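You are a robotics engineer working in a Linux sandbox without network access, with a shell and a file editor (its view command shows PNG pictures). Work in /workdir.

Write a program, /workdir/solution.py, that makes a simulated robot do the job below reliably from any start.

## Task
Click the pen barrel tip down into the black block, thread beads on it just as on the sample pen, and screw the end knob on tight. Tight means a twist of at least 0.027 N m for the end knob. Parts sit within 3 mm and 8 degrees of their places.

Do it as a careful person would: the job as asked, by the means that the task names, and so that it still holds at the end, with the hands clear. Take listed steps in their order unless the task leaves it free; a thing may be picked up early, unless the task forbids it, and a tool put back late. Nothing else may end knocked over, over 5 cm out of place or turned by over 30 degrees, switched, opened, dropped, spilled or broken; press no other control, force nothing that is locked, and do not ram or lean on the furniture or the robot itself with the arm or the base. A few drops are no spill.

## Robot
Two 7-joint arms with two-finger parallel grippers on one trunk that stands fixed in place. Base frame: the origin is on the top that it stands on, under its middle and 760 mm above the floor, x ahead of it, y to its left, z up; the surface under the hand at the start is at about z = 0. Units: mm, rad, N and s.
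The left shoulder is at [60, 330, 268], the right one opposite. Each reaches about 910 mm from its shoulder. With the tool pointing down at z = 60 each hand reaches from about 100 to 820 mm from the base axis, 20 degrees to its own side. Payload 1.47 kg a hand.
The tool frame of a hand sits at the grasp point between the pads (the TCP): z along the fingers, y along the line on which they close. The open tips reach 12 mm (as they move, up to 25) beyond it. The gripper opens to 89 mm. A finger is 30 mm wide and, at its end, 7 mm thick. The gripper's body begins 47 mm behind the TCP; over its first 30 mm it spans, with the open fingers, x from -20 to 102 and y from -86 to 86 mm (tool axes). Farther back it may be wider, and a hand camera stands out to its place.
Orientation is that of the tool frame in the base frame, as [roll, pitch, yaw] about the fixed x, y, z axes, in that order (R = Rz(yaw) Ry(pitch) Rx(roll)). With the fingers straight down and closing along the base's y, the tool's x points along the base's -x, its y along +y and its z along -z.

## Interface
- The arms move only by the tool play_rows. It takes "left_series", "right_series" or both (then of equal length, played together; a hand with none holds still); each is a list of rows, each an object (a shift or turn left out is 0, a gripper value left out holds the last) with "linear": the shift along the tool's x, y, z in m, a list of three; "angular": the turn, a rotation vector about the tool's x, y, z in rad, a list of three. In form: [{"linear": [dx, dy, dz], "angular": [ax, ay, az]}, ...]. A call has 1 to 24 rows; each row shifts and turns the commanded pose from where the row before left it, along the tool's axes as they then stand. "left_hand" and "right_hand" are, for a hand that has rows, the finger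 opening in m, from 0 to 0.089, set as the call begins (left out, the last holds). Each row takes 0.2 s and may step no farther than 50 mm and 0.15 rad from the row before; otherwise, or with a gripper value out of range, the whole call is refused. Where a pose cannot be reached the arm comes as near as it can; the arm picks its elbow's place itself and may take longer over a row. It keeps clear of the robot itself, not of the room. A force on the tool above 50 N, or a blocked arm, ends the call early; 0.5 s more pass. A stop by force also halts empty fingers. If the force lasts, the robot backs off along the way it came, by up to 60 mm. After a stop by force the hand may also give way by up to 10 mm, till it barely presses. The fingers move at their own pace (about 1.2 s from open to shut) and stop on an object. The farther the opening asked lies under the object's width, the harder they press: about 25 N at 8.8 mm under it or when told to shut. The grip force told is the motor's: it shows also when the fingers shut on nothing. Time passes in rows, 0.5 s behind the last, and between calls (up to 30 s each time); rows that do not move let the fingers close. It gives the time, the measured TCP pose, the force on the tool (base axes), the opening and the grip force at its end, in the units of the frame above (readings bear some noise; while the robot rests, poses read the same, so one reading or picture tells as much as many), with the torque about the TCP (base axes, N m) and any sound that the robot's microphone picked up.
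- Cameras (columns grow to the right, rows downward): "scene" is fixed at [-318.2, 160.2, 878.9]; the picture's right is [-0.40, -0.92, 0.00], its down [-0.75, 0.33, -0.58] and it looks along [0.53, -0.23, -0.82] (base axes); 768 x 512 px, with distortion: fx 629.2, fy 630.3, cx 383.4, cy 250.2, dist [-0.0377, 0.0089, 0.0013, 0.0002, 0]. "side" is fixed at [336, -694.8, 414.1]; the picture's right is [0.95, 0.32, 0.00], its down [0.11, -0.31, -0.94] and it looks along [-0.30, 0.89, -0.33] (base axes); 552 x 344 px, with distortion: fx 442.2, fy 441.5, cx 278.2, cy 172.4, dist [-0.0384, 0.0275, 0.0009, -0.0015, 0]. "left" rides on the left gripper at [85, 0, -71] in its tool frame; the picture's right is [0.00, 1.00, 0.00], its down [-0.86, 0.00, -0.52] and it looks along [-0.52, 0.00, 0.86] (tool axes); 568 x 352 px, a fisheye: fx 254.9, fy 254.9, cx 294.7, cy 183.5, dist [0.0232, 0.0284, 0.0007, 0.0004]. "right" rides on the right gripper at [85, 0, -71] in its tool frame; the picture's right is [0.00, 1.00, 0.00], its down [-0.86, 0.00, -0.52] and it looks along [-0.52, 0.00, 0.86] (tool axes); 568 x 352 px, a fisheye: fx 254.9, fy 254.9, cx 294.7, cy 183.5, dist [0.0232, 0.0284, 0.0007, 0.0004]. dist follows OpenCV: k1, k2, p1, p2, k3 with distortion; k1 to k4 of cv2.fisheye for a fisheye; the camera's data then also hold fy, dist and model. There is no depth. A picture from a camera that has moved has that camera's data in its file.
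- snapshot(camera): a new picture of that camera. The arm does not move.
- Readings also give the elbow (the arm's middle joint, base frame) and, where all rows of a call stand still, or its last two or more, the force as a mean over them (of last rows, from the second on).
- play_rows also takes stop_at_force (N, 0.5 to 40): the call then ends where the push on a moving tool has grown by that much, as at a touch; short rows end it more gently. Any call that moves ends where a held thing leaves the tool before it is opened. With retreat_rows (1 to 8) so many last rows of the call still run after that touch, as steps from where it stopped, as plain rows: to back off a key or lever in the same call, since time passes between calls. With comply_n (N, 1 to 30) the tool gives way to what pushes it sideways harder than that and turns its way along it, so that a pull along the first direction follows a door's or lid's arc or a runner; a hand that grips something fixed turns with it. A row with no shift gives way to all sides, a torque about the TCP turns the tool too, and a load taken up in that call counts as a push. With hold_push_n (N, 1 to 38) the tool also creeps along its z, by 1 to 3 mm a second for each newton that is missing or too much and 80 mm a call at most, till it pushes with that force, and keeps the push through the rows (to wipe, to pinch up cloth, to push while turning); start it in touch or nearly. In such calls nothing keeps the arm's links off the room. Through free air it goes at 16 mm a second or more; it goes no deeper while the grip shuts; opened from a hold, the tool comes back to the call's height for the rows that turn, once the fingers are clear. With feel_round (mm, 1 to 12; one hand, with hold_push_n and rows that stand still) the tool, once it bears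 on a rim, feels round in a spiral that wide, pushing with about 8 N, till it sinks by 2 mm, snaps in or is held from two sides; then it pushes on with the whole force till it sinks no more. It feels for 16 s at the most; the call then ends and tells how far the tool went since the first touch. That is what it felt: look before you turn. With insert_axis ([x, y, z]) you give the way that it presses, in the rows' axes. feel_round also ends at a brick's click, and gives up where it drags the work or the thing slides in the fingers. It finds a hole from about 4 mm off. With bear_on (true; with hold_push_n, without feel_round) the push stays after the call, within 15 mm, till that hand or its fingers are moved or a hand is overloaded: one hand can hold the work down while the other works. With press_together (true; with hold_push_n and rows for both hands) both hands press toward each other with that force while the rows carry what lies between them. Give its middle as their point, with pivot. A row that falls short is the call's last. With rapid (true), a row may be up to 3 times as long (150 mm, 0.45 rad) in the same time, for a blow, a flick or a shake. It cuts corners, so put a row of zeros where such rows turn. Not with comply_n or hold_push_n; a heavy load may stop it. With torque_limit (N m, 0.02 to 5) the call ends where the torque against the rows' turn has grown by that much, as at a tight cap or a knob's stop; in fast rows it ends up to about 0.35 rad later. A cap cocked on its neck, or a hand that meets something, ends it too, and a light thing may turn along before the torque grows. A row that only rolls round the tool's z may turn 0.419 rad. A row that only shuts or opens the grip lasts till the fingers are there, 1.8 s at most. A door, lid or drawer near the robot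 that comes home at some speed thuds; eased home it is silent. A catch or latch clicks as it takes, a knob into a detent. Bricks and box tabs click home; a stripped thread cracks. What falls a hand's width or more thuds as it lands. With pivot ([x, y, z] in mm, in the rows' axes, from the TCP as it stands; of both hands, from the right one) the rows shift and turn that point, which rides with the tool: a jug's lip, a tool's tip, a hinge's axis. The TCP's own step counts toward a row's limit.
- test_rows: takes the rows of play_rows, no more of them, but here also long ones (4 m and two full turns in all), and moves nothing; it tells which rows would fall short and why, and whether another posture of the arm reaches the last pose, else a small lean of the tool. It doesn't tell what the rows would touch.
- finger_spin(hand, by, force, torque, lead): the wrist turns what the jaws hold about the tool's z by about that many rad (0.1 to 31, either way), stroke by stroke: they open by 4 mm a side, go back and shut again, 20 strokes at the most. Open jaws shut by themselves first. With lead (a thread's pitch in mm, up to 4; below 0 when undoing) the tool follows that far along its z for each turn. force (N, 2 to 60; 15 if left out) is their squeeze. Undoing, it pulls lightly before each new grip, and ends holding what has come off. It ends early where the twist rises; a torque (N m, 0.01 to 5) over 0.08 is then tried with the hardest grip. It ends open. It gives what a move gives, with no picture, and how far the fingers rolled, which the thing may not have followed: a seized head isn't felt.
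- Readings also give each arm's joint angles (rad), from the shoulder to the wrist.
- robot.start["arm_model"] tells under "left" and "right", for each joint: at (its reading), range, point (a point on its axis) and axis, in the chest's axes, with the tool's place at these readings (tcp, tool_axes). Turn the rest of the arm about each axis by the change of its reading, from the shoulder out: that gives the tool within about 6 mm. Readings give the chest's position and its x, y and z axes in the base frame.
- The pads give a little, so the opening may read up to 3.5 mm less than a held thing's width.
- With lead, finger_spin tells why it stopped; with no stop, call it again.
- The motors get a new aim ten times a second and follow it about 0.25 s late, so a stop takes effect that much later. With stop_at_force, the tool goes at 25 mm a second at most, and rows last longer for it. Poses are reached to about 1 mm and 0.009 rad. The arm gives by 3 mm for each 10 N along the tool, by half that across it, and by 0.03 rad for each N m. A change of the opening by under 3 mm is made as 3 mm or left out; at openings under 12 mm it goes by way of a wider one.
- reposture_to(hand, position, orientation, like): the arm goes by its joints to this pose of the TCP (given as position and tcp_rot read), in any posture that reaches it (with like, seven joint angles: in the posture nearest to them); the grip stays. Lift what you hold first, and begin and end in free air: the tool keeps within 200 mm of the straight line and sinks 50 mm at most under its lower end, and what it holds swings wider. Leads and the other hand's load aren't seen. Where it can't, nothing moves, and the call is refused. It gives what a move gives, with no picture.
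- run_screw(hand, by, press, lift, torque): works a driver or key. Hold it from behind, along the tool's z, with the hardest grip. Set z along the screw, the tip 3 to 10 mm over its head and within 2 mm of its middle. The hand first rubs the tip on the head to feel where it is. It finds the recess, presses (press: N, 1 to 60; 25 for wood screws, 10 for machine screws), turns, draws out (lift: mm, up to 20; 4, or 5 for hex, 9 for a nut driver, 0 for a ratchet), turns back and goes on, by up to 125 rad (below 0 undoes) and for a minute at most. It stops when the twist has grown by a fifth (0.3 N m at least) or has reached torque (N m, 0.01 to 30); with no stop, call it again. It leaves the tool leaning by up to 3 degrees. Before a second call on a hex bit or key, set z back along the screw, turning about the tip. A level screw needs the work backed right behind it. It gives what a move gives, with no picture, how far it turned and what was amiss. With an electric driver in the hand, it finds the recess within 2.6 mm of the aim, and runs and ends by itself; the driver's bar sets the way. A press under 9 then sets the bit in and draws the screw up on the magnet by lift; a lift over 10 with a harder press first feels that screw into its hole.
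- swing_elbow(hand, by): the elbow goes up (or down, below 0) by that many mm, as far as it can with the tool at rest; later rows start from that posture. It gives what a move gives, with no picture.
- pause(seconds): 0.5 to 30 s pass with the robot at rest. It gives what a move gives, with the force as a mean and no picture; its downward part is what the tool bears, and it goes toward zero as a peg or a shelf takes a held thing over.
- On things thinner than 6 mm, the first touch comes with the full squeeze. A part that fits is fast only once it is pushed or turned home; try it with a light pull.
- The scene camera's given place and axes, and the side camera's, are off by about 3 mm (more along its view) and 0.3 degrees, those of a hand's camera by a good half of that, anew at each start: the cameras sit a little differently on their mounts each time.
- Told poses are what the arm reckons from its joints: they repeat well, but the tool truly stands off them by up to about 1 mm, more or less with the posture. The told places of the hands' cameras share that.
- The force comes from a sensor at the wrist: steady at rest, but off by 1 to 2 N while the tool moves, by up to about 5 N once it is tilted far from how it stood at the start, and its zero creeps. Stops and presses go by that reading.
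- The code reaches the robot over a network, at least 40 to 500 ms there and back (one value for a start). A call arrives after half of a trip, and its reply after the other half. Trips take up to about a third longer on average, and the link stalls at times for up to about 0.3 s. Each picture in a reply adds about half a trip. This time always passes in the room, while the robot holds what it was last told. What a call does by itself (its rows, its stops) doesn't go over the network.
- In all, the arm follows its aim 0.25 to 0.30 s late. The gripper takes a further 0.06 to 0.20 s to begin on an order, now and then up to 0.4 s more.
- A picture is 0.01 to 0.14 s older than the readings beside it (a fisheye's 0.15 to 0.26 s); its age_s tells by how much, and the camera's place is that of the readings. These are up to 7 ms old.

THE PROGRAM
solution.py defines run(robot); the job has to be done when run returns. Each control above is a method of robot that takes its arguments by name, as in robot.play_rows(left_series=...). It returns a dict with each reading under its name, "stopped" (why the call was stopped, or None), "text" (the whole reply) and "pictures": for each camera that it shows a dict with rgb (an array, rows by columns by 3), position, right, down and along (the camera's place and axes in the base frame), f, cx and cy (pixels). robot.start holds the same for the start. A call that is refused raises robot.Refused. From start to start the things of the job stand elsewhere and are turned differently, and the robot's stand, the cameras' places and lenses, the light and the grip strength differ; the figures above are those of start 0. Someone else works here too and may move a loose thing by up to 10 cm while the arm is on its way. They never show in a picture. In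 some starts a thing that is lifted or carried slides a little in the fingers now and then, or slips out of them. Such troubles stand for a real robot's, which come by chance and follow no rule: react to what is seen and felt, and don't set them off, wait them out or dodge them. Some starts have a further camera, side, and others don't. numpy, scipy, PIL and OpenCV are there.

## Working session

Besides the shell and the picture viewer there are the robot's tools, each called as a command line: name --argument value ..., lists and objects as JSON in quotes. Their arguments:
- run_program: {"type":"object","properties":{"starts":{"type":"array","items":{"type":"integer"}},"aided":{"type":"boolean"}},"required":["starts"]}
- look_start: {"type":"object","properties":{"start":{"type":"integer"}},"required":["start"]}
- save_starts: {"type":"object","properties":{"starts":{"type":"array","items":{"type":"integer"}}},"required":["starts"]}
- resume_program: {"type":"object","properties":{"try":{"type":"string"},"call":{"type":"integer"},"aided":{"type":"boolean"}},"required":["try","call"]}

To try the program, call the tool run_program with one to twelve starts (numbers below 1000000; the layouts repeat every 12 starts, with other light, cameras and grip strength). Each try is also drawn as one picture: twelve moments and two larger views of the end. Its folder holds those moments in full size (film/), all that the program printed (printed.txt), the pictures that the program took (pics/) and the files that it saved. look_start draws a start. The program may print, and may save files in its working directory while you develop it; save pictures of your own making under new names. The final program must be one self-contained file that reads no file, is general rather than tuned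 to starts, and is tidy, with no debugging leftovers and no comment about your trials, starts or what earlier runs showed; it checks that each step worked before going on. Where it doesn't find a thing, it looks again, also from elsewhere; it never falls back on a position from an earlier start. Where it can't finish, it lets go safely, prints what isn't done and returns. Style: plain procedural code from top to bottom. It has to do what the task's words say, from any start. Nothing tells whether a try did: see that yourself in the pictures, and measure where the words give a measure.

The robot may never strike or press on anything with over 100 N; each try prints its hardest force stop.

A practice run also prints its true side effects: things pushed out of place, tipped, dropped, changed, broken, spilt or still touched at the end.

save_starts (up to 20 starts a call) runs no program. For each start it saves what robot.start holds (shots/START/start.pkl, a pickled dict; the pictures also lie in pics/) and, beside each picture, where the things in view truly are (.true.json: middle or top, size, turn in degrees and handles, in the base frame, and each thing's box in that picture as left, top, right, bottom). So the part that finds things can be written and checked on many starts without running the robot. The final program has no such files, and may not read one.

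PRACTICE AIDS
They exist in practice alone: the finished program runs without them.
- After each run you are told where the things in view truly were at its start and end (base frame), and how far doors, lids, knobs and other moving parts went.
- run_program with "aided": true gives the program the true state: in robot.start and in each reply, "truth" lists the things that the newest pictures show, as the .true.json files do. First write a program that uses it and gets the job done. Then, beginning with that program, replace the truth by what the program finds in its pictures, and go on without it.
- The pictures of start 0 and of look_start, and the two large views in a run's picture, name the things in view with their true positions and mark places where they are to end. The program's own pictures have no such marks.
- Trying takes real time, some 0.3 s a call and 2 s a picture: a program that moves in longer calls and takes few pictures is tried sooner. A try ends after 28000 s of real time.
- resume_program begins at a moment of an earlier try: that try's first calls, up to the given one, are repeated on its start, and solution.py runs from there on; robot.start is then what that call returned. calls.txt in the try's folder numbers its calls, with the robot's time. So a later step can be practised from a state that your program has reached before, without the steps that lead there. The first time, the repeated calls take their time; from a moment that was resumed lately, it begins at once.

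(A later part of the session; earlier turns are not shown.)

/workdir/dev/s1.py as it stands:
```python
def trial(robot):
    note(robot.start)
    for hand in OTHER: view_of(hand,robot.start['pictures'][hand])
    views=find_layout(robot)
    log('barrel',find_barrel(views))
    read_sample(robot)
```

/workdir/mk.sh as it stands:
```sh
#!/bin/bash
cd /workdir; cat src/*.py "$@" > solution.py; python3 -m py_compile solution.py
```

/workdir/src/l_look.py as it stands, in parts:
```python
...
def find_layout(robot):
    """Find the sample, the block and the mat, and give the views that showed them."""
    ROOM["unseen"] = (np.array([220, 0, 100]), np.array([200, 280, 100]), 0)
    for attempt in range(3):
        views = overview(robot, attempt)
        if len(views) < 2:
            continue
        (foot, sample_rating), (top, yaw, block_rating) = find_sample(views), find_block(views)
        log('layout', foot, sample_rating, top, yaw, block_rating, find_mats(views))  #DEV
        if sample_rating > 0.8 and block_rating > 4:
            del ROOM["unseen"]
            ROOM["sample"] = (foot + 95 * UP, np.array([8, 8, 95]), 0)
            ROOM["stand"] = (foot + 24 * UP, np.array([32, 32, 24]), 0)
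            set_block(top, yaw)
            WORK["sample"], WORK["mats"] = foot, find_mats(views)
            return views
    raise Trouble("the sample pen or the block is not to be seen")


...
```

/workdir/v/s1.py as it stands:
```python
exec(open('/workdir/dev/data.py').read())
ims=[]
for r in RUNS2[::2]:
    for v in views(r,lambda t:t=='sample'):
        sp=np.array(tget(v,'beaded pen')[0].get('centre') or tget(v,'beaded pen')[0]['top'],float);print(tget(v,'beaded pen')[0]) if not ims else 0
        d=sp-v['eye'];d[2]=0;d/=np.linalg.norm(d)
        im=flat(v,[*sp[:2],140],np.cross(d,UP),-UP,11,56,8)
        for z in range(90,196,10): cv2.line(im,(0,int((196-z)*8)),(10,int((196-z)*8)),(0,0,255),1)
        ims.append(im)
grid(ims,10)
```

run_program --starts '[120,121,122,123,124,125,126,127,128,129,130,131]' --aided true

```text
start 120: the program ran to its end; ended at 5 s after 4 calls; force stops 0; side effects: none; picture: runs/024_start120/film.png
truly, at the start (base frame, mm): steel pen block middle [164.0, 2.0, 24.0], turned -104.0 degrees; round bead middle [79.0, 159.0, 12.0], turned -94.0 degrees; spacer bead middle [42.0, 246.0, 9.0], turned -94.0 degrees; round bead middle [125.0, 198.0, 12.0], turned -94.0 degrees; spacer bead middle [33.0, 121.0, 9.0], turned -94.0 degrees; round bead middle [85.0, 243.0, 12.0], turned -94.0 degrees; spacer bead middle [122.0, 156.0, 9.0], turned -94.0 degrees; round bead middle [39.0, 204.0, 12.0], turned -94.0 degrees; spacer bead middle [76.0, 117.0, 9.0], turned -94.0 degrees; round bead middle [118.0, 114.0, 12.0], turned -94.0 degrees; pen barrel middle [93.0, -114.0, 20.0], turned -144.0 degrees; end knob middle [82.0, 201.0, 13.0], turned -94.0 degrees; sample pen middle [202.0, 140.0, 100.0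], turned -90.0 degrees; rubber stamp middle [480.0, 550.0, 39.0], turned -80.0 degrees; flamingo pencil pouch flap middle [340.0, 72.0, 13.0], turned to -0.0 degrees (shut 0.0, open 40.0); flamingo pencil pouch zip slider middle [396.0, 169.0, 25.0], slid to 0.0 (shut 0.0, open 209.0)
truly, at the end (base frame, mm): steel pen block middle [164.0, 2.0, 24.0], turned -104.0 degrees; round bead middle [79.0, 159.0, 12.0], turned -94.0 degrees; spacer bead middle [42.0, 246.0, 9.0], turned -94.0 degrees; round bead middle [125.0, 198.0, 12.0], turned -94.0 degrees; spacer bead middle [33.0, 121.0, 9.0], turned -94.0 degrees; round bead middle [85.0, 243.0, 12.0], turned -94.0 degrees; spacer bead middle [122.0, 156.0, 9.0], turned -94.0 degrees; round bead middle [39.0, 204.0, 12.0], turned -94.0 degrees; spacer bead middle [76.0, 117.0, 9.0], turned -94.0 degrees; round bead middle [118.0, 114.0, 12.0], turned -94.0 degrees; pen barrel middle [93.0, -114.0, 20.0], turned -144.0 degrees; end knob middle [82.0, 201.0, 13.0], turned -94.0 degrees; sample pen middle [202.0, 140.0, 100.0], turned -90.0 degrees; rubber stamp middle [480.0, 550.0, 39.0], turned -80.0 degrees; flamingo pencil pouch flap middle [340.0, 72.0, 13.0], turned to -0.0 degrees (shut 0.0, open 40.0); flamingo pencil pouch zip slider middle [396.0, 169.0, 25.0], slid to 0.0 (shut 0.0, open 209.0)
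truly, parts that move: flamingo pencil pouch flap turns from 0 (shut) to 40 (open) degrees: -0 at the start, -0 to -0 on the way, -0 at the end; flamingo pencil pouch zip slider slides from 0 (shut) to 209 (open) mm: 0 at the start, 0 to 0 on the way, 0 at the end

start 121: the program ran to its end; ended at 5 s after 4 calls; force stops 0; side effects: none; picture: runs/024_start121/film.png
truly, at the start (base frame, mm): steel pen block middle [103.0, 18.0, 24.0], turned -94.0 degrees; round bead middle [85.0, 149.0, 12.0], turned -87.0 degrees; spacer bead middle [39.0, 231.0, 9.0], turned -87.0 degrees; round bead middle [126.0, 193.0, 12.0], turned -87.0 degrees; spacer bead middle [44.0, 105.0, 9.0], turned -87.0 degrees; round bead middle [81.0, 233.0, 12.0], turned -87.0 degrees; spacer bead middle [128.0, 151.0, 9.0], turned -87.0 degrees; round bead middle [40.0, 189.0, 12.0], turned -87.0 degrees; spacer bead middle [87.0, 107.0, 9.0], turned -87.0 degrees; round bead middle [130.0, 109.0, 12.0], turned -87.0 degrees; pen barrel middle [90.0, -115.0, 20.0], turned 179.0 degrees; end knob middle [83.0, 191.0, 13.0], turned -87.0 degrees; sample pen middle [202.0, 140.0, 100.0], turned -90.0 degrees; flamingo pencil pouch zip slider middle [396.0, 169.0, 25.0], slid to 0.0 (shut 0.0, open 209.0); flamingo pencil pouch flap middle [340.0, 72.0, 13.0], turned to -0.0 degrees (shut 0.0, open 40.0); rubber stamp middle [480.0, 550.0, 39.0], turned -80.0 degrees
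truly, at the end (base frame, mm): steel pen block middle [103.0, 18.0, 24.0], turned -94.0 degrees; round bead middle [85.0, 149.0, 12.0], turned -87.0 degrees; spacer bead middle [39.0, 231.0, 9.0], turned -87.0 degrees; round bead middle [126.0, 193.0, 12.0], turned -87.0 degrees; spacer bead middle [44.0, 105.0, 9.0], turned -87.0 degrees; round bead middle [81.0, 233.0, 12.0], turned -87.0 degrees; spacer bead middle [128.0, 151.0, 9.0], turned -87.0 degrees; round bead middle [40.0, 189.0, 12.0], turned -87.0 degrees; spacer bead middle [87.0, 107.0, 9.0], turned -87.0 degrees; round bead middle [130.0, 109.0, 12.0], turned -87.0 degrees; pen barrel middle [90.0, -115.0, 20.0], turned 179.0 degrees; end knob middle [83.0, 191.0, 13.0], turned -87.0 degrees; rubber stamp middle [480.0, 550.0, 39.0], turned -80.0 degrees; sample pen middle [202.0, 140.0, 100.0], turned -90.0 degrees; ink pad middle [460.0, 680.0, 8.0], turned -90.0 degrees; flamingo pencil pouch zip slider middle [396.0, 169.0, 25.0], slid to 0.0 (shut 0.0, open 209.0)
truly, parts that move: flamingo pencil pouch zip slider slides from 0 (shut) to 209 (open) mm: 0 at the start, 0 to 0 on the way, 0 at the end; flamingo pencil pouch flap turns from 0 (shut) to 40 (open) degrees: -0 at the start, -0 to -0 on the way, -0 at the end

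start 122: the program ran to its end; ended at 5 s after 4 calls; force stops 0; side effects: none; picture: runs/024_start122/film.png
truly, at the start (base frame, mm): steel pen block middle [90.0, -77.0, 24.0], turned -90.0 degrees; round bead middle [22.0, 130.0, 12.0], turned -95.0 degrees; spacer bead middle [-13.0, 218.0, 9.0], turned -95.0 degrees; round bead middle [69.0, 168.0, 12.0], turned -95.0 degrees; spacer bead middle [-24.0, 92.0, 9.0], turned -95.0 degrees; round bead middle [30.0, 214.0, 12.0], turned -95.0 degrees; spacer bead middle [65.0, 126.0, 9.0], turned -95.0 degrees; round bead middle [-17.0, 176.0, 12.0], turned -95.0 degrees; spacer bead middle [19.0, 88.0, 9.0], turned -95.0 degrees; round bead middle [61.0, 84.0, 12.0], turned -95.0 degrees; pen barrel middle [79.0, -187.0, 20.0], turned -160.0 degrees; end knob middle [26.0, 172.0, 13.0], turned -95.0 degrees; beaded pen middle [431.0, 20.0, 13.0], turned -108.0 degrees; blossom lanyard middle [484.0, 65.0, 6.0], turned -90.0 degrees; rainbow slider bag middle [500.0, 0.0, 7.0], turned -90.0 degrees; mesh gift bag middle [449.0, -7.0, 1.0], turned -90.0 degrees
truly, at the end (base frame, mm): steel pen block middle [90.0, -77.0, 24.0], turned -90.0 degrees; round bead middle [22.0, 130.0, 12.0], turned -95.0 degrees; spacer bead middle [-13.0, 218.0, 9.0], turned -95.0 degrees; round bead middle [69.0, 168.0, 12.0], turned -95.0 degrees; spacer bead middle [-24.0, 92.0, 9.0], turned -95.0 degrees; round bead middle [30.0, 214.0, 12.0], turned -95.0 degrees; spacer bead middle [65.0, 126.0, 9.0], turned -95.0 degrees; round bead middle [-17.0, 176.0, 12.0], turned -95.0 degrees; spacer bead middle [19.0, 88.0, 9.0], turned -95.0 degrees; round bead middle [61.0, 84.0, 12.0], turned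 -95.0 degrees; pen barrel middle [79.0, -187.0, 20.0], turned -160.0 degrees; end knob middle [26.0, 172.0, 13.0], turned -95.0 degrees; beaded pen middle [431.0, 20.0, 13.0], turned -108.0 degrees; blossom lanyard middle [484.0, 65.0, 6.0], turned -90.0 degrees; rainbow slider bag middle [500.0, 0.0, 7.0], turned -90.0 degrees; mesh gift bag middle [449.0, -7.0, 1.0], turned -90.0 degrees

start 123: the program ran to its end; ended at 5 s after 4 calls; force stops 0; side effects: none; picture: runs/024_start123/film.png
truly, at the start (base frame, mm): steel pen block middle [103.0, -61.0, 24.0], turned -74.0 degrees; round bead middle [19.0, 135.0, 12.0], turned -91.0 degrees; spacer bead middle [-23.0, 219.0, 9.0], turned -91.0 degrees; round bead middle [63.0, 176.0, 12.0], turned -91.0 degrees; spacer bead middle [-25.0, 93.0, 9.0], turned -91.0 degrees; round bead middle [20.0, 219.0, 12.0], turned -91.0 degrees; spacer bead middle [62.0, 134.0, 9.0], turned -91.0 degrees; round bead middle [-23.0, 177.0, 12.0], turned -91.0 degrees; spacer bead middle [18.0, 93.0, 9.0], turned -91.0 degrees; round bead middle [61.0, 92.0, 12.0], turned -91.0 degrees; pen barrel middle [-39.0, -155.0, 20.0], turned 147.0 degrees; end knob middle [20.0, 177.0, 13.0], turned -91.0 degrees; beaded pen middle [431.0, 20.0, 13.0], turned -108.0 degrees; flamingo pencil pouch zip slider middle [346.0, 119.0, 25.0], slid to 0.0 (shut 0.0, open 209.0); wrapped leopard purse middle [352.0, 88.0, 12.0], turned -90.0 degrees; gem painting kit middle [367.0, -39.0, 10.0], turned -90.0 degrees
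truly, at the end (base frame, mm): steel pen block middle [103.0, -61.0, 24.0], turned -74.0 degrees; round bead middle [19.0, 135.0, 12.0], turned -91.0 degrees; spacer bead middle [-23.0, 219.0, 9.0], turned -91.0 degrees; round bead middle [63.0, 176.0, 12.0], turned -91.0 degrees; spacer bead middle [-25.0, 93.0, 9.0], turned -91.0 degrees; round bead middle [20.0, 219.0, 12.0], turned -91.0 degrees; spacer bead middle [62.0, 134.0, 9.0], turned -91.0 degrees; round bead middle [-23.0, 177.0, 12.0], turned -91.0 degrees; spacer bead middle [18.0, 93.0, 9.0], turned -91.0 degrees; round bead middle [61.0, 92.0, 12.0], turned -91.0 degrees; pen barrel middle [-39.0, -155.0, 20.0], turned 147.0 degrees; end knob middle [20.0, 177.0, 13.0], turned -91.0 degrees; beaded pen middle [431.0, 20.0, 13.0], turned -108.0 degrees; flamingo pencil pouch zip slider middle [346.0, 119.0, 25.0], slid to 0.0 (shut 0.0, open 209.0); wrapped leopard purse middle [352.0, 88.0, 12.0], turned -90.0 degrees; gem painting kit middle [367.0, -39.0, 10.0], turned -90.0 degrees
truly, parts that move: flamingo pencil pouch zip slider slides from 0 (shut) to 209 (open) mm: 0 at the start, 0 to 0 on the way, 0 at the end

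start 124: the program ran to its end; ended at 6 s after 4 calls; force stops 0; side effects: none; picture: runs/024_start124/film.png
truly, at the start (base frame, mm): steel pen block middle [159.0, -9.0, 24.0], turned -110.0 degrees; round bead middle [59.0, 150.0, 12.0], turned -72.0 degrees; spacer bead middle [-9.0, 216.0, 9.0], turned -72.0 degrees; round bead middle [86.0, 203.0, 12.0], turned -72.0 degrees; spacer bead middle [31.0, 96.0, 9.0], turned -72.0 degrees; round bead middle [32.0, 230.0, 12.0], turned -72.0 degrees; spacer bead middle [100.0, 163.0, 9.0], turned -72.0 degrees; round bead middle [5.0, 176.0, 12.0], turned -72.0 degrees; spacer bead middle [72.0, 110.0, 9.0], turned -72.0 degrees; round bead middle [113.0, 124.0, 12.0], turned -72.0 degrees; pen barrel middle [90.0, -124.0, 20.0], turned 148.0 degrees; end knob middle [45.0, 190.0, 13.0], turned -72.0 degrees; sample pen middle [202.0, 140.0, 100.0], turned -90.0 degrees; flamingo pencil pouch flap middle [340.0, 72.0, 13.0], turned to -0.0 degrees (shut 0.0, open 40.0); gem painting kit middle [417.0, 11.0, 10.0], turned -90.0 degrees; flamingo pencil pouch zip slider middle [396.0, 169.0, 25.0], slid to 0.0 (shut 0.0, open 209.0)
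truly, at the end (base frame, mm): steel pen block middle [159.0, -9.0, 24.0], turned -110.0 degrees; round bead middle [59.0, 150.0, 12.0], turned -72.0 degrees; spacer bead middle [-9.0, 216.0, 9.0], turned -72.0 degrees; round bead middle [86.0, 203.0, 12.0], turned -72.0 degrees; spacer bead middle [31.0, 96.0, 9.0], turned -72.0 degrees; round bead middle [32.0, 230.0, 12.0], turned -72.0 degrees; spacer bead middle [100.0, 163.0, 9.0], turned -72.0 degrees; round bead middle [5.0, 176.0, 12.0], turned -72.0 degrees; spacer bead middle [72.0, 110.0, 9.0], turned -72.0 degrees; round bead middle [113.0, 124.0, 12.0], turned -72.0 degrees; pen barrel middle [90.0, -124.0, 20.0], turned 148.0 degrees; end knob middle [45.0, 190.0, 13.0], turned -72.0 degrees; sample pen middle [202.0, 140.0, 100.0], turned -90.0 degrees; flamingo pencil pouch flap middle [340.0, 72.0, 13.0], turned to -0.0 degrees (shut 0.0, open 40.0); rubber stamp middle [480.0, 550.0, 39.0], turned -80.0 degrees; gem painting kit middle [417.0, 11.0, 10.0], turned -90.0 degrees
truly, parts that move: flamingo pencil pouch flap turns from 0 (shut) to 40 (open) degrees: -0 at the start, -0 to -0 on the way, -0 at the end; flamingo pencil pouch zip slider slides from 0 (shut) to 209 (open) mm: 0 at the start, 0 to 0 on the way, 0 at the end

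start 125: the program ran to its end; ended at 5 s after 4 calls; force stops 0; side effects: none; picture: runs/024_start125/film.png
truly, at the start (base frame, mm): steel pen block middle [107.0, -65.0, 24.0], turned -107.0 degrees; round bead middle [6.0, 131.0, 12.0], turned -93.0 degrees; spacer bead middle [-33.0, 217.0, 9.0], turned -93.0 degrees; round bead middle [51.0, 171.0, 12.0], turned -93.0 degrees; spacer bead middle [-39.0, 92.0, 9.0], turned -93.0 degrees; round bead middle [10.0, 215.0, 12.0], turned -93.0 degrees; spacer bead middle [49.0, 129.0, 9.0], turned -93.0 degrees; round bead middle [-35.0, 175.0, 12.0], turned -93.0 degrees; spacer bead middle [4.0, 89.0, 9.0], turned -93.0 degrees; round bead middle [47.0, 87.0, 12.0], turned -93.0 degrees; pen barrel middle [40.0, -167.0, 20.0], turned -164.0 degrees; end knob middle [8.0, 173.0, 13.0], turned -93.0 degrees; beaded pen middle [431.0, 20.0, 13.0], turned -108.0 degrees; rainbow slider bag middle [500.0, 0.0, 7.0], turned -90.0 degrees; blossom lanyard middle [484.0, 65.0, 6.0], turned -90.0 degrees; rubber stamp middle [430.0, 500.0, 39.0], turned -80.0 degrees
truly, at the end (base frame, mm): steel pen block middle [107.0, -65.0, 24.0], turned -107.0 degrees; round bead middle [6.0, 131.0, 12.0], turned -93.0 degrees; spacer bead middle [-33.0, 217.0, 9.0], turned -93.0 degrees; round bead middle [51.0, 171.0, 12.0], turned -93.0 degrees; spacer bead middle [-39.0, 92.0, 9.0], turned -93.0 degrees; round bead middle [10.0, 215.0, 12.0], turned -93.0 degrees; spacer bead middle [49.0, 129.0, 9.0], turned -93.0 degrees; round bead middle [-35.0, 175.0, 12.0], turned -93.0 degrees; spacer bead middle [4.0, 89.0, 9.0], turned -93.0 degrees; round bead middle [47.0, 87.0, 12.0], turned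 -93.0 degrees; pen barrel middle [40.0, -167.0, 20.0], turned -164.0 degrees; end knob middle [8.0, 173.0, 13.0], turned -93.0 degrees; badge press lever middle [772.0, 630.0, 250.0], turned to -80.0 degrees (shut -80.0, open 6.0); rubber stamp middle [430.0, 500.0, 39.0], turned -80.0 degrees; ink pad middle [410.0, 630.0, 8.0], turned -90.0 degrees; beaded pen middle [431.0, 20.0, 13.0], turned -108.0 degrees
truly, parts that move: badge press lever turns from -80 (shut) to 6 (open) degrees: -80 at the start, -80 to -80 on the way, -80 at the end

start 126: the program ran to its end; ended at 5 s after 4 calls; force stops 0; side effects: none; picture: runs/024_start126/film.png
truly, at the start (base frame, mm): steel pen block middle [108.0, 11.0, 24.0], turned -89.0 degrees; round bead middle [55.0, 155.0, 12.0], turned -101.0 degrees; spacer bead middle [29.0, 245.0, 9.0], turned -101.0 degrees; round bead middle [105.0, 187.0, 12.0], turned -101.0 degrees; spacer bead middle [4.0, 122.0, 9.0], turned -101.0 degrees; round bead middle [71.0, 237.0, 12.0], turned -101.0 degrees; spacer bead middle [97.0, 146.0, 9.0], turned -101.0 degrees; round bead middle [21.0, 204.0, 12.0], turned -101.0 degrees; spacer bead middle [47.0, 113.0, 9.0], turned -101.0 degrees; round bead middle [89.0, 105.0, 12.0], turned -101.0 degrees; pen barrel middle [142.0, -113.0, 20.0], turned 155.0 degrees; end knob middle [63.0, 196.0, 13.0], turned -101.0 degrees; beaded pen middle [481.0, 70.0, 13.0], turned -108.0 degrees; gem painting kit middle [417.0, 11.0, 10.0], turned -90.0 degrees; satin pouch middle [461.0, 30.0, 2.0], turned -90.0 degrees; mesh gift bag middle [499.0, 43.0, 1.0], turned -90.0 degrees
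truly, at the end (base frame, mm): steel pen block middle [108.0, 11.0, 24.0], turned -89.0 degrees; round bead middle [55.0, 155.0, 12.0], turned -101.0 degrees; spacer bead middle [29.0, 245.0, 9.0], turned -101.0 degrees; round bead middle [105.0, 187.0, 12.0], turned -101.0 degrees; spacer bead middle [4.0, 122.0, 9.0], turned -101.0 degrees; round bead middle [71.0, 237.0, 12.0], turned -101.0 degrees; spacer bead middle [97.0, 146.0, 9.0], turned -101.0 degrees; round bead middle [21.0, 204.0, 12.0], turned -101.0 degrees; spacer bead middle [47.0, 113.0, 9.0], turned -101.0 degrees; round bead middle [89.0, 105.0, 12.0], turned -101.0 degrees; pen barrel middle [142.0, -113.0, 20.0], turned 155.0 degrees; end knob middle [63.0, 196.0, 13.0], turned -101.0 degrees; beaded pen middle [481.0, 70.0, 13.0], turned -108.0 degrees; rubber stamp middle [480.0, 550.0, 39.0], turned -80.0 degrees; gem painting kit middle [417.0, 11.0, 10.0], turned -90.0 degrees; satin pouch middle [461.0, 30.0, 2.0], turned -90.0 degrees

start 127: the program ran to its end; ended at 5 s after 4 calls; force stops 0; side effects: none; picture: runs/024_start127/film.png
truly, at the start (base frame, mm): steel pen block middle [166.0, 9.0, 24.0], turned -105.0 degrees; round bead middle [19.0, 138.0, 12.0], turned -82.0 degrees; spacer bead middle [-35.0, 215.0, 9.0], turned -82.0 degrees; round bead middle [56.0, 185.0, 12.0], turned -82.0 degrees; spacer bead middle [-18.0, 91.0, 9.0], turned -82.0 degrees; round bead middle [7.0, 221.0, 12.0], turned -82.0 degrees; spacer bead middle [61.0, 144.0, 9.0], turned -82.0 degrees; round bead middle [-30.0, 174.0, 12.0], turned -82.0 degrees; spacer bead middle [24.0, 96.0, 9.0], turned -82.0 degrees; round bead middle [67.0, 102.0, 12.0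], turned -82.0 degrees; pen barrel middle [43.0, -113.0, 20.0], turned 160.0 degrees; end knob middle [13.0, 180.0, 13.0], turned -82.0 degrees; sample pen middle [202.0, 140.0, 100.0], turned -90.0 degrees; flamingo pencil pouch flap middle [340.0, 72.0, 13.0], turned to -0.0 degrees (shut 0.0, open 40.0); flamingo pencil pouch zip slider middle [396.0, 169.0, 25.0], slid to 0.0 (shut 0.0, open 209.0); flamingo pencil pouch middle [335.0, 69.0, 10.0], turned -90.0 degrees
truly, at the end (base frame, mm): steel pen block middle [166.0, 9.0, 24.0], turned -105.0 degrees; round bead middle [19.0, 138.0, 12.0], turned -82.0 degrees; spacer bead middle [-35.0, 215.0, 9.0], turned -82.0 degrees; round bead middle [56.0, 185.0, 12.0], turned -82.0 degrees; spacer bead middle [-18.0, 91.0, 9.0], turned -82.0 degrees; round bead middle [7.0, 221.0, 12.0], turned -82.0 degrees; spacer bead middle [61.0, 144.0, 9.0], turned -82.0 degrees; round bead middle [-30.0, 174.0, 12.0], turned -82.0 degrees; spacer bead middle [24.0, 96.0, 9.0], turned -82.0 degrees; round bead middle [67.0, 102.0, 12.0], turned -82.0 degrees; pen barrel middle [43.0, -113.0, 20.0], turned 160.0 degrees; end knob middle [13.0, 180.0, 13.0], turned -82.0 degrees; sample pen middle [202.0, 140.0, 100.0], turned -90.0 degrees; rubber stamp middle [480.0, 550.0, 39.0], turned -80.0 degrees; ink pad middle [460.0, 680.0, 8.0], turned -90.0 degrees; flamingo pencil pouch flap middle [340.0, 72.0, 13.0], turned to -0.0 degrees (shut 0.0, open 40.0)
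truly, parts that move: flamingo pencil pouch flap turns from 0 (shut) to 40 (open) degrees: -0 at the start, -0 to -0 on the way, -0 at the end; flamingo pencil pouch zip slider slides from 0 (shut) to 209 (open) mm: 0 at the start, 0 to 0 on the way, 0 at the end

start 128: the program ran to its end; ended at 5 s after 4 calls; force stops 0; side effects: none; picture: runs/024_start128/film.png
truly, at the start (base frame, mm): steel pen block middle [139.0, 5.0, 24.0], turned -119.0 degrees; round bead middle [34.0, 138.0, 12.0], turned -86.0 degrees; spacer bead middle [-15.0, 218.0, 9.0], turned -86.0 degrees; round bead middle [74.0, 183.0, 12.0], turned -86.0 degrees; spacer bead middle [-5.0, 93.0, 9.0], turned -86.0 degrees; round bead middle [28.0, 222.0, 12.0], turned -86.0 degrees; spacer bead middle [77.0, 141.0, 9.0], turned -86.0 degrees; round bead middle [-12.0, 177.0, 12.0], turned -86.0 degrees; spacer bead middle [37.0, 96.0, 9.0], turned -86.0 degrees; round bead middle [80.0, 100.0, 12.0], turned -86.0 degrees; pen barrel middle [40.0, -93.0, 20.0], turned -176.0 degrees; end knob middle [31.0, 180.0, 13.0], turned -86.0 degrees; sample pen middle [202.0, 140.0, 100.0], turned -90.0 degrees; flamingo pencil pouch flap middle [340.0, 72.0, 13.0], turned to -0.0 degrees (shut 0.0, open 40.0); gem painting kit middle [417.0, 11.0, 10.0], turned -90.0 degrees; flamingo pencil pouch middle [335.0, 69.0, 10.0], turned -90.0 degrees
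truly, at the end (base frame, mm): steel pen block middle [139.0, 5.0, 24.0], turned -119.0 degrees; round bead middle [34.0, 138.0, 12.0], turned -86.0 degrees; spacer bead middle [-15.0, 218.0, 9.0], turned -86.0 degrees; round bead middle [74.0, 183.0, 12.0], turned -86.0 degrees; spacer bead middle [-5.0, 93.0, 9.0], turned -86.0 degrees; round bead middle [28.0, 222.0, 12.0], turned -86.0 degrees; spacer bead middle [77.0, 141.0, 9.0], turned -86.0 degrees; round bead middle [-12.0, 177.0, 12.0], turned -86.0 degrees; spacer bead middle [37.0, 96.0, 9.0], turned -86.0 degrees; round bead middle [80.0, 100.0, 12.0], turned -86.0 degrees; pen barrel middle [40.0, -93.0, 20.0], turned -176.0 degrees; end knob middle [31.0, 180.0, 13.0], turned -86.0 degrees; rubber stamp middle [480.0, 550.0, 39.0], turned -80.0 degrees; sample pen middle [202.0, 140.0, 100.0], turned -90.0 degrees; ink pad middle [460.0, 680.0, 8.0], turned -90.0 degrees; flamingo pencil pouch flap middle [340.0, 72.0, 13.0], turned to -0.0 degrees (shut 0.0, open 40.0)
truly, parts that move: flamingo pencil pouch flap turns from 0 (shut) to 40 (open) degrees: -0 at the start, -0 to -0 on the way, -0 at the end

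start 129: the program ran to its end; ended at 6 s after 4 calls; force stops 0; side effects: none; picture: runs/024_start129/film.png
truly, at the start (base frame, mm): steel pen block middle [168.0, -3.0, 24.0], turned -99.0 degrees; round bead middle [61.0, 136.0, 12.0], turned -76.0 degrees; spacer bead middle [-1.0, 207.0, 9.0], turned -76.0 degrees; round bead middle [92.0, 187.0, 12.0], turned -76.0 degrees; spacer bead middle [29.0, 85.0, 9.0], turned -76.0 degrees; round bead middle [40.0, 218.0, 12.0], turned -76.0 degrees; spacer bead middle [103.0, 147.0, 9.0], turned -76.0 degrees; round bead middle [9.0, 167.0, 12.0], turned -76.0 degrees; spacer bead middle [71.0, 96.0, 9.0], turned -76.0 degrees; round bead middle [113.0, 106.0, 12.0], turned -76.0 degrees; pen barrel middle [129.0, -106.0, 20.0], turned 177.0 degrees; end knob middle [51.0, 177.0, 13.0], turned -76.0 degrees; sample pen middle [202.0, 140.0, 100.0], turned -90.0 degrees; flamingo pencil pouch flap middle [340.0, 72.0, 13.0], turned to -0.0 degrees (shut 0.0, open 40.0); flamingo pencil pouch zip slider middle [396.0, 169.0, 25.0], slid to 0.0 (shut 0.0, open 209.0); gem painting kit middle [417.0, 11.0, 10.0], turned -90.0 degrees
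truly, at the end (base frame, mm): steel pen block middle [168.0, -3.0, 24.0], turned -99.0 degrees; round bead middle [61.0, 136.0, 12.0], turned -76.0 degrees; spacer bead middle [-1.0, 207.0, 9.0], turned -76.0 degrees; round bead middle [92.0, 187.0, 12.0], turned -76.0 degrees; spacer bead middle [29.0, 85.0, 9.0], turned -76.0 degrees; round bead middle [40.0, 218.0, 12.0], turned -76.0 degrees; spacer bead middle [103.0, 147.0, 9.0], turned -76.0 degrees; round bead middle [9.0, 167.0, 12.0], turned -76.0 degrees; spacer bead middle [71.0, 96.0, 9.0], turned -76.0 degrees; round bead middle [113.0, 106.0, 12.0], turned -76.0 degrees; pen barrel middle [129.0, -106.0, 20.0], turned 177.0 degrees; end knob middle [51.0, 177.0, 13.0], turned -76.0 degrees; sample pen middle [202.0, 140.0, 100.0], turned -90.0 degrees; rubber stamp middle [480.0, 550.0, 39.0], turned -80.0 degrees; flamingo pencil pouch flap middle [340.0, 72.0, 13.0], turned to -0.0 degrees (shut 0.0, open 40.0); flamingo pencil pouch zip slider middle [396.0, 169.0, 25.0], slid to 0.0 (shut 0.0, open 209.0)
truly, parts that move: flamingo pencil pouch flap turns from 0 (shut) to 40 (open) degrees: -0 at the start, -0 to -0 on the way, -0 at the end; flamingo pencil pouch zip slider slides from 0 (shut) to 209 (open) mm: 0 at the start, 0 to 0 on the way, 0 at the end

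start 130: the program ran to its end; ended at 6 s after 4 calls; force stops 0; side effects: none; picture: runs/024_start130/film.png
truly, at the start (base frame, mm): steel pen block middle [143.0, -21.0, 24.0], turned -102.0 degrees; round bead middle [36.0, 138.0, 12.0], turned -78.0 degrees; spacer bead middle [-23.0, 212.0, 9.0], turned -78.0 degrees; round bead middle [70.0, 188.0, 12.0], turned -78.0 degrees; spacer bead middle [3.0, 88.0, 9.0], turned -78.0 degrees; round bead middle [19.0, 220.0, 12.0], turned -78.0 degrees; spacer bead middle [79.0, 147.0, 9.0], turned -78.0 degrees; round bead middle [-14.0, 171.0, 12.0], turned -78.0 degrees; spacer bead middle [45.0, 97.0, 9.0], turned -78.0 degrees; round bead middle [87.0, 106.0, 12.0], turned -78.0 degrees; pen barrel middle [111.0, -119.0, 20.0], turned -162.0 degrees; end knob middle [28.0, 179.0, 13.0], turned -78.0 degrees; sample pen middle [202.0, 140.0, 100.0], turned -90.0 degrees; flamingo pencil pouch flap middle [340.0, 72.0, 13.0], turned to -0.0 degrees (shut 0.0, open 40.0); gem painting kit middle [417.0, 11.0, 10.0], turned -90.0 degrees; flamingo pencil pouch zip slider middle [396.0, 169.0, 25.0], slid to 0.0 (shut 0.0, open 209.0)
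truly, at the end (base frame, mm): steel pen block middle [143.0, -21.0, 24.0], turned -102.0 degrees; round bead middle [36.0, 138.0, 12.0], turned -78.0 degrees; spacer bead middle [-23.0, 212.0, 9.0], turned -78.0 degrees; round bead middle [70.0, 188.0, 12.0], turned -78.0 degrees; spacer bead middle [3.0, 88.0, 9.0], turned -78.0 degrees; round bead middle [19.0, 220.0, 12.0], turned -78.0 degrees; spacer bead middle [79.0, 147.0, 9.0], turned -78.0 degrees; round bead middle [-14.0, 171.0, 12.0], turned -78.0 degrees; spacer bead middle [45.0, 97.0, 9.0], turned -78.0 degrees; round bead middle [87.0, 106.0, 12.0], turned -78.0 degrees; pen barrel middle [111.0, -119.0, 20.0], turned -162.0 degrees; end knob middle [28.0, 179.0, 13.0], turned -78.0 degrees; sample pen middle [202.0, 140.0, 100.0], turned -90.0 degrees; flamingo pencil pouch flap middle [340.0, 72.0, 13.0], turned to -0.0 degrees (shut 0.0, open 40.0); gem painting kit middle [417.0, 11.0, 10.0], turned -90.0 degrees; flamingo pencil pouch zip slider middle [396.0, 169.0, 25.0], slid to 0.0 (shut 0.0, open 209.0)
truly, parts that move: flamingo pencil pouch flap turns from 0 (shut) to 40 (open) degrees: -0 at the start, -0 to -0 on the way, -0 at the end; flamingo pencil pouch zip slider slides from 0 (shut) to 209 (open) mm: 0 at the start, 0 to 0 on the way, 0 at the end

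start 131: the program ran to its end; ended at 5 s after 4 calls; force stops 0; side effects: none; picture: runs/024_start131/film.png
truly, at the start (base frame, mm): steel pen block middle [163.0, 11.0, 24.0], turned -101.0 degrees; round bead middle [35.0, 149.0, 12.0], turned -83.0 degrees; spacer bead middle [-18.0, 227.0, 9.0], turned -83.0 degrees; round bead middle [73.0, 196.0, 12.0], turned -83.0 degrees; spacer bead middle [-3.0, 102.0, 9.0], turned -83.0 degrees; round bead middle [25.0, 232.0, 12.0], turned -83.0 degrees; spacer bead middle [78.0, 154.0, 9.0], turned -83.0 degrees; round bead middle [-13.0, 186.0, 12.0], turned -83.0 degrees; spacer bead middle [40.0, 107.0, 9.0], turned -83.0 degrees; round bead middle [82.0, 112.0, 12.0], turned -83.0 degrees; pen barrel middle [54.0, -120.0, 20.0], turned -174.0 degrees; end knob middle [30.0, 191.0, 13.0], turned -83.0 degrees; sample pen middle [202.0, 140.0, 100.0], turned -90.0 degrees; flamingo pencil pouch flap middle [340.0, 72.0, 13.0], turned to -0.0 degrees (shut 0.0, open 40.0); flamingo pencil pouch zip slider middle [396.0, 169.0, 25.0], slid to 0.0 (shut 0.0, open 209.0); gem painting kit middle [417.0, 11.0, 10.0], turned -90.0 degrees
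truly, at the end (base frame, mm): steel pen block middle [163.0, 11.0, 24.0], turned -101.0 degrees; round bead middle [35.0, 149.0, 12.0], turned -83.0 degrees; spacer bead middle [-18.0, 227.0, 9.0], turned -83.0 degrees; round bead middle [73.0, 196.0, 12.0], turned -83.0 degrees; spacer bead middle [-3.0, 102.0, 9.0], turned -83.0 degrees; round bead middle [25.0, 232.0, 12.0], turned -83.0 degrees; spacer bead middle [78.0, 154.0, 9.0], turned -83.0 degrees; round bead middle [-13.0, 186.0, 12.0], turned -83.0 degrees; spacer bead middle [40.0, 107.0, 9.0], turned -83.0 degrees; round bead middle [82.0, 112.0, 12.0], turned -83.0 degrees; pen barrel middle [54.0, -120.0, 20.0], turned -174.0 degrees; end knob middle [30.0, 191.0, 13.0], turned -83.0 degrees; sample pen middle [202.0, 140.0, 100.0], turned -90.0 degrees; rubber stamp middle [480.0, 550.0, 39.0], turned -80.0 degrees; flamingo pencil pouch flap middle [340.0, 72.0, 13.0], turned to -0.0 degrees (shut 0.0, open 40.0); flamingo pencil pouch zip slider middle [396.0, 169.0, 25.0], slid to 0.0 (shut 0.0, open 209.0)
truly, parts that move: flamingo pencil pouch flap turns from 0 (shut) to 40 (open) degrees: -0 at the start, -0 to -0 on the way, -0 at the end; flamingo pencil pouch zip slider slides from 0 (shut) to 209 (open) mm: 0 at the start, 0 to 0 on the way, 0 at the end
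```

```bash
cd /workdir; cat runs/024_start120/log.txt; cat runs/024_start120/calls.txt | cut -c1-300
```

```text
   3.0 go right NO WAY [6, 6, 6, 6, 6]
   3.0 go right NO WAY [6, 6, 6, 6, 6]
   3.0 go right NO WAY [6, 6, 6, 6, 6]
   3.0 go right NO WAY [5, 4, 4, 4, 4]
   3.0 go right NO WAY [4, 4, 4, 4, 4]
   3.0 go right NO WAY [4, 4, 4, 4, 4]
   3.0 go right NO WAY [5, 5, 5, 5, 5]
   3.0 go right NO WAY [5, 5, 5, 4, 4]
   3.0 go right NO WAY []
   3.9 go right NO WAY [6, 6, 6, 6, 6]
   3.9 go right NO WAY [6, 6, 6, 6, 6]
   3.9 go right NO WAY [6, 6, 6, 6, 6]
   3.9 go right NO WAY [5, 5, 5, 4, 4]
   3.9 go right NO WAY [5, 5, 5, 5, 4]
   3.9 go right NO WAY [5, 5, 4, 4, 4]
   3.9 go right NO WAY [5, 5, 5, 4, 4]
   3.9 go right NO WAY []
   3.9 go right NO WAY []
   5.0 go right NO WAY [6, 6, 6, 6, 6]
   5.0 go right NO WAY [6, 6, 6, 6, 6]
   5.0 go right NO WAY [6, 6, 6, 6, 6]
   5.0 go right NO WAY [4, 4, 4, 4, 4]
   5.0 go right NO WAY [4, 4, 4, 4, 4]
   5.0 go right NO WAY [4, 4, 4, 4, 4]
   5.0 go right NO WAY [5, 5, 5, 5, 5]
   5.0 go right NO WAY [5, 5, 5, 5, 5]
   5.0 go right NO WAY [5, 5, 4, 4, 4]
CRASH Traceback (most recent call last):
  File "solution.py", line 957, in run
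    try: (globals().get('trial') or real_run)(robot)
         ~~~~~~~~~~~~~~~~~~~~~~~~~~~~~~~~~~~~^^^^^^^
  File "solution.py", line 963, in trial
    views=find_layout(robot)
  File "solution.py", line 879, in find_layout
    raise Trouble("the sample pen or the block is not to be seen")
<run_path>.Trouble: the sample pen or the block is not to be seen

1 2.2 s reposture_to
2 3.0 s play_rows
3 3.9 s play_rows
4 5.0 s play_rows
```

```bash
cd /workdir; sed -i 's/np.array(\[200, 280, 100\])/np.array([200, 240, 100])/' src/l_look.py; ./mk.sh dev/hook.py dev/s1.py
```

```text
(no output)
```

run_program --starts '[120,122]' --aided true

```text
start 120: the program ran to its end; ended at 49 s after 46 calls; force stops 0; side effects: none; picture: runs/025_start120/film.png
truly, at the start (base frame, mm): steel pen block middle [164.0, 2.0, 24.0], turned -104.0 degrees; round bead middle [79.0, 159.0, 12.0], turned -94.0 degrees; spacer bead middle [42.0, 246.0, 9.0], turned -94.0 degrees; round bead middle [125.0, 198.0, 12.0], turned -94.0 degrees; spacer bead middle [33.0, 121.0, 9.0], turned -94.0 degrees; round bead middle [85.0, 243.0, 12.0], turned -94.0 degrees; spacer bead middle [122.0, 156.0, 9.0], turned -94.0 degrees; round bead middle [39.0, 204.0, 12.0], turned -94.0 degrees; spacer bead middle [76.0, 117.0, 9.0], turned -94.0 degrees; round bead middle [118.0, 114.0, 12.0], turned -94.0 degrees; pen barrel middle [93.0, -114.0, 20.0], turned -144.0 degrees; end knob middle [82.0, 201.0, 13.0], turned -94.0 degrees; sample pen middle [202.0, 140.0, 100.0], turned -90.0 degrees; rubber stamp middle [480.0, 550.0, 39.0], turned -80.0 degrees; flamingo pencil pouch flap middle [340.0, 72.0, 13.0], turned to -0.0 degrees (shut 0.0, open 40.0); flamingo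 pencil pouch zip slider middle [396.0, 169.0, 25.0], slid to 0.0 (shut 0.0, open 209.0)
truly, at the end (base frame, mm): steel pen block middle [164.0, 2.0, 24.0], turned -104.0 degrees; round bead middle [79.0, 159.0, 12.0], turned -94.0 degrees; spacer bead middle [42.0, 246.0, 9.0], turned -94.0 degrees; round bead middle [125.0, 198.0, 12.0], turned -94.0 degrees; spacer bead middle [33.0, 121.0, 9.0], turned -94.0 degrees; round bead middle [85.0, 243.0, 12.0], turned -94.0 degrees; spacer bead middle [122.0, 156.0, 9.0], turned -94.0 degrees; round bead middle [39.0, 204.0, 12.0], turned -94.0 degrees; spacer bead middle [76.0, 117.0, 9.0], turned -94.0 degrees; round bead middle [118.0, 114.0, 12.0], turned -94.0 degrees; pen barrel middle [93.0, -114.0, 20.0], turned -144.0 degrees; end knob middle [82.0, 201.0, 13.0], turned -94.0 degrees; sample pen middle [202.0, 140.0, 100.0], turned -90.0 degrees; flamingo pencil pouch flap middle [340.0, 72.0, 13.0], turned to -0.0 degrees (shut 0.0, open 40.0); flamingo pencil pouch zip slider middle [396.0, 169.0, 25.0], slid to 0.0 (shut 0.0, open 209.0); gem painting kit middle [417.0, 11.0, 10.0], turned -90.0 degrees
truly, parts that move: flamingo pencil pouch flap turns from 0 (shut) to 40 (open) degrees: -0 at the start, -0 to -0 on the way, -0 at the end; flamingo pencil pouch zip slider slides from 0 (shut) to 209 (open) mm: 0 at the start, 0 to 0 on the way, 0 at the end

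start 122: the program ran to its end; ended at 59 s after 46 calls; force stops 0; side effects: none; picture: runs/025_start122/film.png
truly, at the start (base frame, mm): steel pen block middle [90.0, -77.0, 24.0], turned -90.0 degrees; round bead middle [22.0, 130.0, 12.0], turned -95.0 degrees; spacer bead middle [-13.0, 218.0, 9.0], turned -95.0 degrees; round bead middle [69.0, 168.0, 12.0], turned -95.0 degrees; spacer bead middle [-24.0, 92.0, 9.0], turned -95.0 degrees; round bead middle [30.0, 214.0, 12.0], turned -95.0 degrees; spacer bead middle [65.0, 126.0, 9.0], turned -95.0 degrees; round bead middle [-17.0, 176.0, 12.0], turned -95.0 degrees; spacer bead middle [19.0, 88.0, 9.0], turned -95.0 degrees; round bead middle [61.0, 84.0, 12.0], turned -95.0 degrees; pen barrel middle [79.0, -187.0, 20.0], turned -160.0 degrees; end knob middle [26.0, 172.0, 13.0], turned -95.0 degrees; beaded pen middle [431.0, 20.0, 13.0], turned -108.0 degrees; blossom lanyard middle [484.0, 65.0, 6.0], turned -90.0 degrees; rainbow slider bag middle [500.0, 0.0, 7.0], turned -90.0 degrees; mesh gift bag middle [449.0, -7.0, 1.0], turned -90.0 degrees
truly, at the end (base frame, mm): steel pen block middle [90.0, -77.0, 24.0], turned -90.0 degrees; round bead middle [22.0, 130.0, 12.0], turned -95.0 degrees; spacer bead middle [-13.0, 218.0, 9.0], turned -95.0 degrees; round bead middle [69.0, 168.0, 12.0], turned -95.0 degrees; spacer bead middle [-24.0, 92.0, 9.0], turned -95.0 degrees; round bead middle [30.0, 214.0, 12.0], turned -95.0 degrees; spacer bead middle [65.0, 126.0, 9.0], turned -95.0 degrees; round bead middle [-17.0, 176.0, 12.0], turned -95.0 degrees; spacer bead middle [19.0, 88.0, 9.0], turned -95.0 degrees; round bead middle [61.0, 84.0, 12.0], turned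 -95.0 degrees; pen barrel middle [79.0, -187.0, 20.0], turned -160.0 degrees; end knob middle [26.0, 172.0, 13.0], turned -95.0 degrees; sample pen middle [152.0, 90.0, 100.0], turned -90.0 degrees; bead board middle [24.0, 151.0, 3.0], turned -95.0 degrees; sample stand middle [153.0, 90.0, 24.0], turned -90.0 degrees; badge press lever middle [772.0, 630.0, 250.0], turned to -80.0 degrees (shut -80.0, open 6.0)
truly, parts that move: badge press lever turns from -80 (shut) to 6 (open) degrees: -80 at the start, -80 to -80 on the way, -80 at the end; flamingo pencil pouch flap turns from 0 (shut) to 40 (open) degrees: -0 at the start, -0 to -0 on the way, -0 at the end; flamingo pencil pouch zip slider slides from 0 (shut) to 209 (open) mm: 0 at the start, 0 to 0 on the way, 0 at the end
```

```bash
cd /workdir; cat runs/025_start120/log.txt runs/025_start122/log.txt | cut -c1-260
```

```text
   6.0 go right score 30 az -170
   6.7 shot 0 overview
  13.4 go right score 28 az -22
  14.1 shot 1 overview
  17.9 go right score 30 az 14
  18.7 shot 2 overview
  20.7 layout [200.5 142.    0. ] 3.41 [167.5    2.25  48.  ] 5.62 4.55 [array([378.,  62.,   6.]), array([ 86., 182.,   6.]), array([130.,  10.,   6.])]
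  20.7 barrel (array([  68.81, -131.98,    6.  ,   35.53]), np.float32(3.7971494))
  24.2 go right score 30 az -30
  25.2 shot 3 side_views
  28.7 go right score 30 az -10
  29.7 shot 4 side_views
  32.0 sample [('round', [79.0, -31.0, 5.0]), ('spacer', [79.0, 19.0, 71.0]), ('round', [81.0, 46.0, 64.0]), ('spacer', [83.0, 5.0, 9.0]), ('round', [70.0, 8.0, 15.0]), ('spacer', [83.0, 7.0, 11.0]), ('round', [81.0, 47.0, 15.0]), ('spacer', [79.0, 20.0, 70.0]
  34.6 go right score 29 az -30
  35.9 shot 5 survey
  39.8 go right score 29 az -60
  41.0 shot 6 survey
  44.9 go right score 29 az -30
  46.2 shot 7 survey
  48.8   want round [495.24 105.4   11.5 ] misfit 1.67 ratings [1.16 1.41 1.38] [ 72. -18.  -2.] TRUE space [122.0, 156.0, 9.0] off [373.2 -50.6   2.5] tilt 0
  48.8   want spacer [416.24 100.25   8.75] misfit 2.73 ratings [2.   1.72 1.93] [ 87. -24.  55.] TRUE round [118.0, 114.0, 12.0] off [298.2 -13.7  -3.2] tilt 0
  48.8   want round [520.08  64.49   5.5 ] misfit 1.98 ratings [0.91 1.12 0.61] [84. 41. 77.] TRUE round [118.0, 114.0, 12.0] off [402.1 -49.5  -6.5] tilt 0
  48.8   want spacer [399.27  57.73   8.75] misfit 0.61 ratings [0.94 1.25 1.2 ] [88.  1.  8.] TRUE round [118.0, 114.0, 12.0] off [281.3 -56.3  -3.2] tilt 0
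  48.8   want round [481.79  65.89  11.5 ] misfit 0.43 ratings [1.65 1.61 1.62] [69.  4.  7.] TRUE round [118.0, 114.0, 12.0] off [363.8 -48.1  -0.5] tilt 0
  48.8   want spacer [412.13 160.19   8.75] misfit 0.49 ratings [1.32 1.4  1.26] [87.  5. 19.] TRUE round [125.0, 198.0, 12.0] off [287.1 -37.8  -3.2] tilt 0
  48.8   want round [444.51 141.9    5.5 ] misfit 0.98 ratings [1.38 1.56 1.56] [83. 54.  5.] TRUE space [122.0, 156.0, 9.0] off [322.5 -14.1  -3.5] tilt 0
  48.8   want spacer [411.   140.     8.75] misfit 2.58 ratings [1.13 1.58 1.52] [76. 22. 18.] TRUE space [122.0, 156.0, 9.0] off [289.  -16.   -0.2] tilt 0
  48.8   want round [363.33 179.73   5.5 ] misfit 2.34 ratings [1.23 1.51 1.38] [88. 26. -9.] TRUE round [125.0, 198.0, 12.0] off [238.3 -18.3  -6.5] tilt 0
  48.8   want knob [431.34  55.32  12.5 ] misfit 0.86 ratings [0.99 1.09 1.21] [89.  6.  4.] TRUE round [118.0, 114.0, 12.0] off [313.3 -58.7   0.5] tilt 0
  48.8   extra [428.88 125.56  12.5 ] 1.94 [86. 58.  3.] least misfit 2.22
  48.8   extra [426.74 157.94   8.75] 1.68 [85. 40. 10.] least misfit 1.39
  48.8   extra [408.59 -40.76   6.5 ] 1.45 [ 76. -30.  42.] least misfit 2.30
  48.8   extra [429.33  35.99   8.75] 1.33 [ 75.  23. -56.] least misfit 3.05
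  48.8   extra [340.77 115.23   8.75] 1.08 [87. 75. -0.] least misfit 2.65
  48.8   extra [337.29 205.09   2.75] 1.51 [89. -4. -5.] least misfit 0.90
  48.8   extra [376.59  96.41  12.5 ] 1.40 [ 86. -19. -19.] least misfit 1.83
  48.8   extra [400.23  23.23   6.5 ] 1.21 [ 77.  21. -64.] least misfit 2.93
  48.8   extra [397.41  75.3    6.5 ] 1.40 [ 78. -33.  50.] least misfit 2.70
  48.8   extra [489.26 128.02   2.75] 1.03 [ 75.  16. -76.] least misfit 4.12
   6.9 go right score 30 az -170
   7.8 shot 0 overview
  15.0 go right score 28 az -22
  15.9 shot 1 overview
  20.0 go right score 30 az 14
  20.9 shot 2 overview
  23.3 layout [152.5  90.5   0. ] 2.94 [ 92. -77.  48.] 1.25 5.62 [array([ 26., 146.,   6.]), array([290.,  22.,   6.]), array([  38., -206.,    6.])]
  23.3 barrel (array([  56.3 , -195.51,   19.5 ,   19.69]), np.float32(3.8065615))
  27.4 go right score 29 az -30
  28.5 shot 3 side_views
  32.4 go right score 30 az -10
  33.5 shot 4 side_views
  36.3 sample [('round', [76.0, -31.0, 4.0]), ('spacer', [76.0, 15.0, 68.0]), ('round', [78.0, 44.0, 65.0]), ('spacer', [80.0, 4.0, 15.0]), ('round', [68.0, 4.0, 14.0]), ('spacer', [80.0, 3.0, 11.0]), ('round', [79.0, 44.0, 13.0]), ('spacer', [77.0, 19.0, 70.0
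  40.8 go right score 28 az 180
  42.5 shot 5 survey
  47.0 go right score 29 az -150
  48.3 shot 6 survey
  55.1 go right score 28 az 30
  56.5 shot 7 survey
  59.2   want round [ 21.45 130.34  11.5 ] misfit 0.57 ratings [2.1  1.9  1.68] [ 82. -38.  -3.] TRUE round [22.0, 130.0, 12.0] off [-0.5  0.3 -0.5] tilt 0
  59.2   want spacer [-15.76 219.25   2.75] misfit 0.62 ratings [2.32 2.76 1.97] [82.  7. 60.] TRUE space [-13.0, 218.0, 9.0] off [-2.8  1.3 -6.2] tilt 0
  59.2   want round [ 67.89 168.45  11.5 ] misfit 0.38 ratings [2.69 2.56 2.58] [83. 41. 70.] TRUE round [69.0, 168.0, 12.0] off [-1.1  0.5 -0.5] tilt 0
  59.2   want spacer [-26.9   90.55   2.75] misfit 0.67 ratings [2.2  2.46 1.64] [86.  1.  4.] TRUE space [-24.0, 92.0, 9.0] off [-2.9 -1.5 -6.2] tilt 0
  59.2   want round [ 29.   213.89  11.5 ] misfit 0.49 ratings [1.88 1.43 1.79] [70.  1.  5.] TRUE round [30.0, 214.0, 12.0] off [-1.  -0.1 -0.5] tilt 0
  59.2   want spacer [ 64.51 126.69   8.75] misfit 0.38 ratings [1.41 1.51 1.24] [83.  0.  4.] TRUE space [65.0, 126.0, 9.0] off [-0.5  0.7 -0.2] tilt 0
  59.2   want round [-17.66 175.89  11.5 ] misfit 0.84 ratings [2.35 2.47 1.99] [86. 39.  3.] TRUE round [-17.0, 176.0, 12.0] off [-0.7 -0.1 -0.5] tilt 0
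  59.2   want spacer [17.89 88.57  8.75] misfit 0.79 ratings [2.04 2.52 1.93] [81.  8. 59.] TRUE space [19.0, 88.0, 9.0] off [-1.1  0.6 -0.2] tilt 0
  59.2   want round [60.52 84.6  11.5 ] misfit 1.32 ratings [2.44 2.23 2.24] [ 76.  54. -55.] TRUE round [61.0, 84.0, 12.0] off [-0.5  0.6 -0.5] tilt 0
  59.2   want knob [ 24.53 173.16   6.5 ] misfit 0.87 ratings [0.73 0.94 1.03] [83.  1.  8.] TRUE end k [26.0, 172.0, 13.0] off [-1.5  1.2 -6.5] tilt 0
  59.2   extra [72.51 71.12  2.75] 0.63 [83.  0.  9.] least misfit 1.78
  59.2   extra [-26.8  233.7    2.75] 0.63 [86.  0. 11.] least misfit 1.87
  59.2   extra [ 82.71 218.84   6.5 ] 0.63 [85.  0.  9.] least misfit 1.73
  59.2   extra [-39.38  79.74   2.75] 0.60 [84.  1. 10.] least misfit 1.87
```

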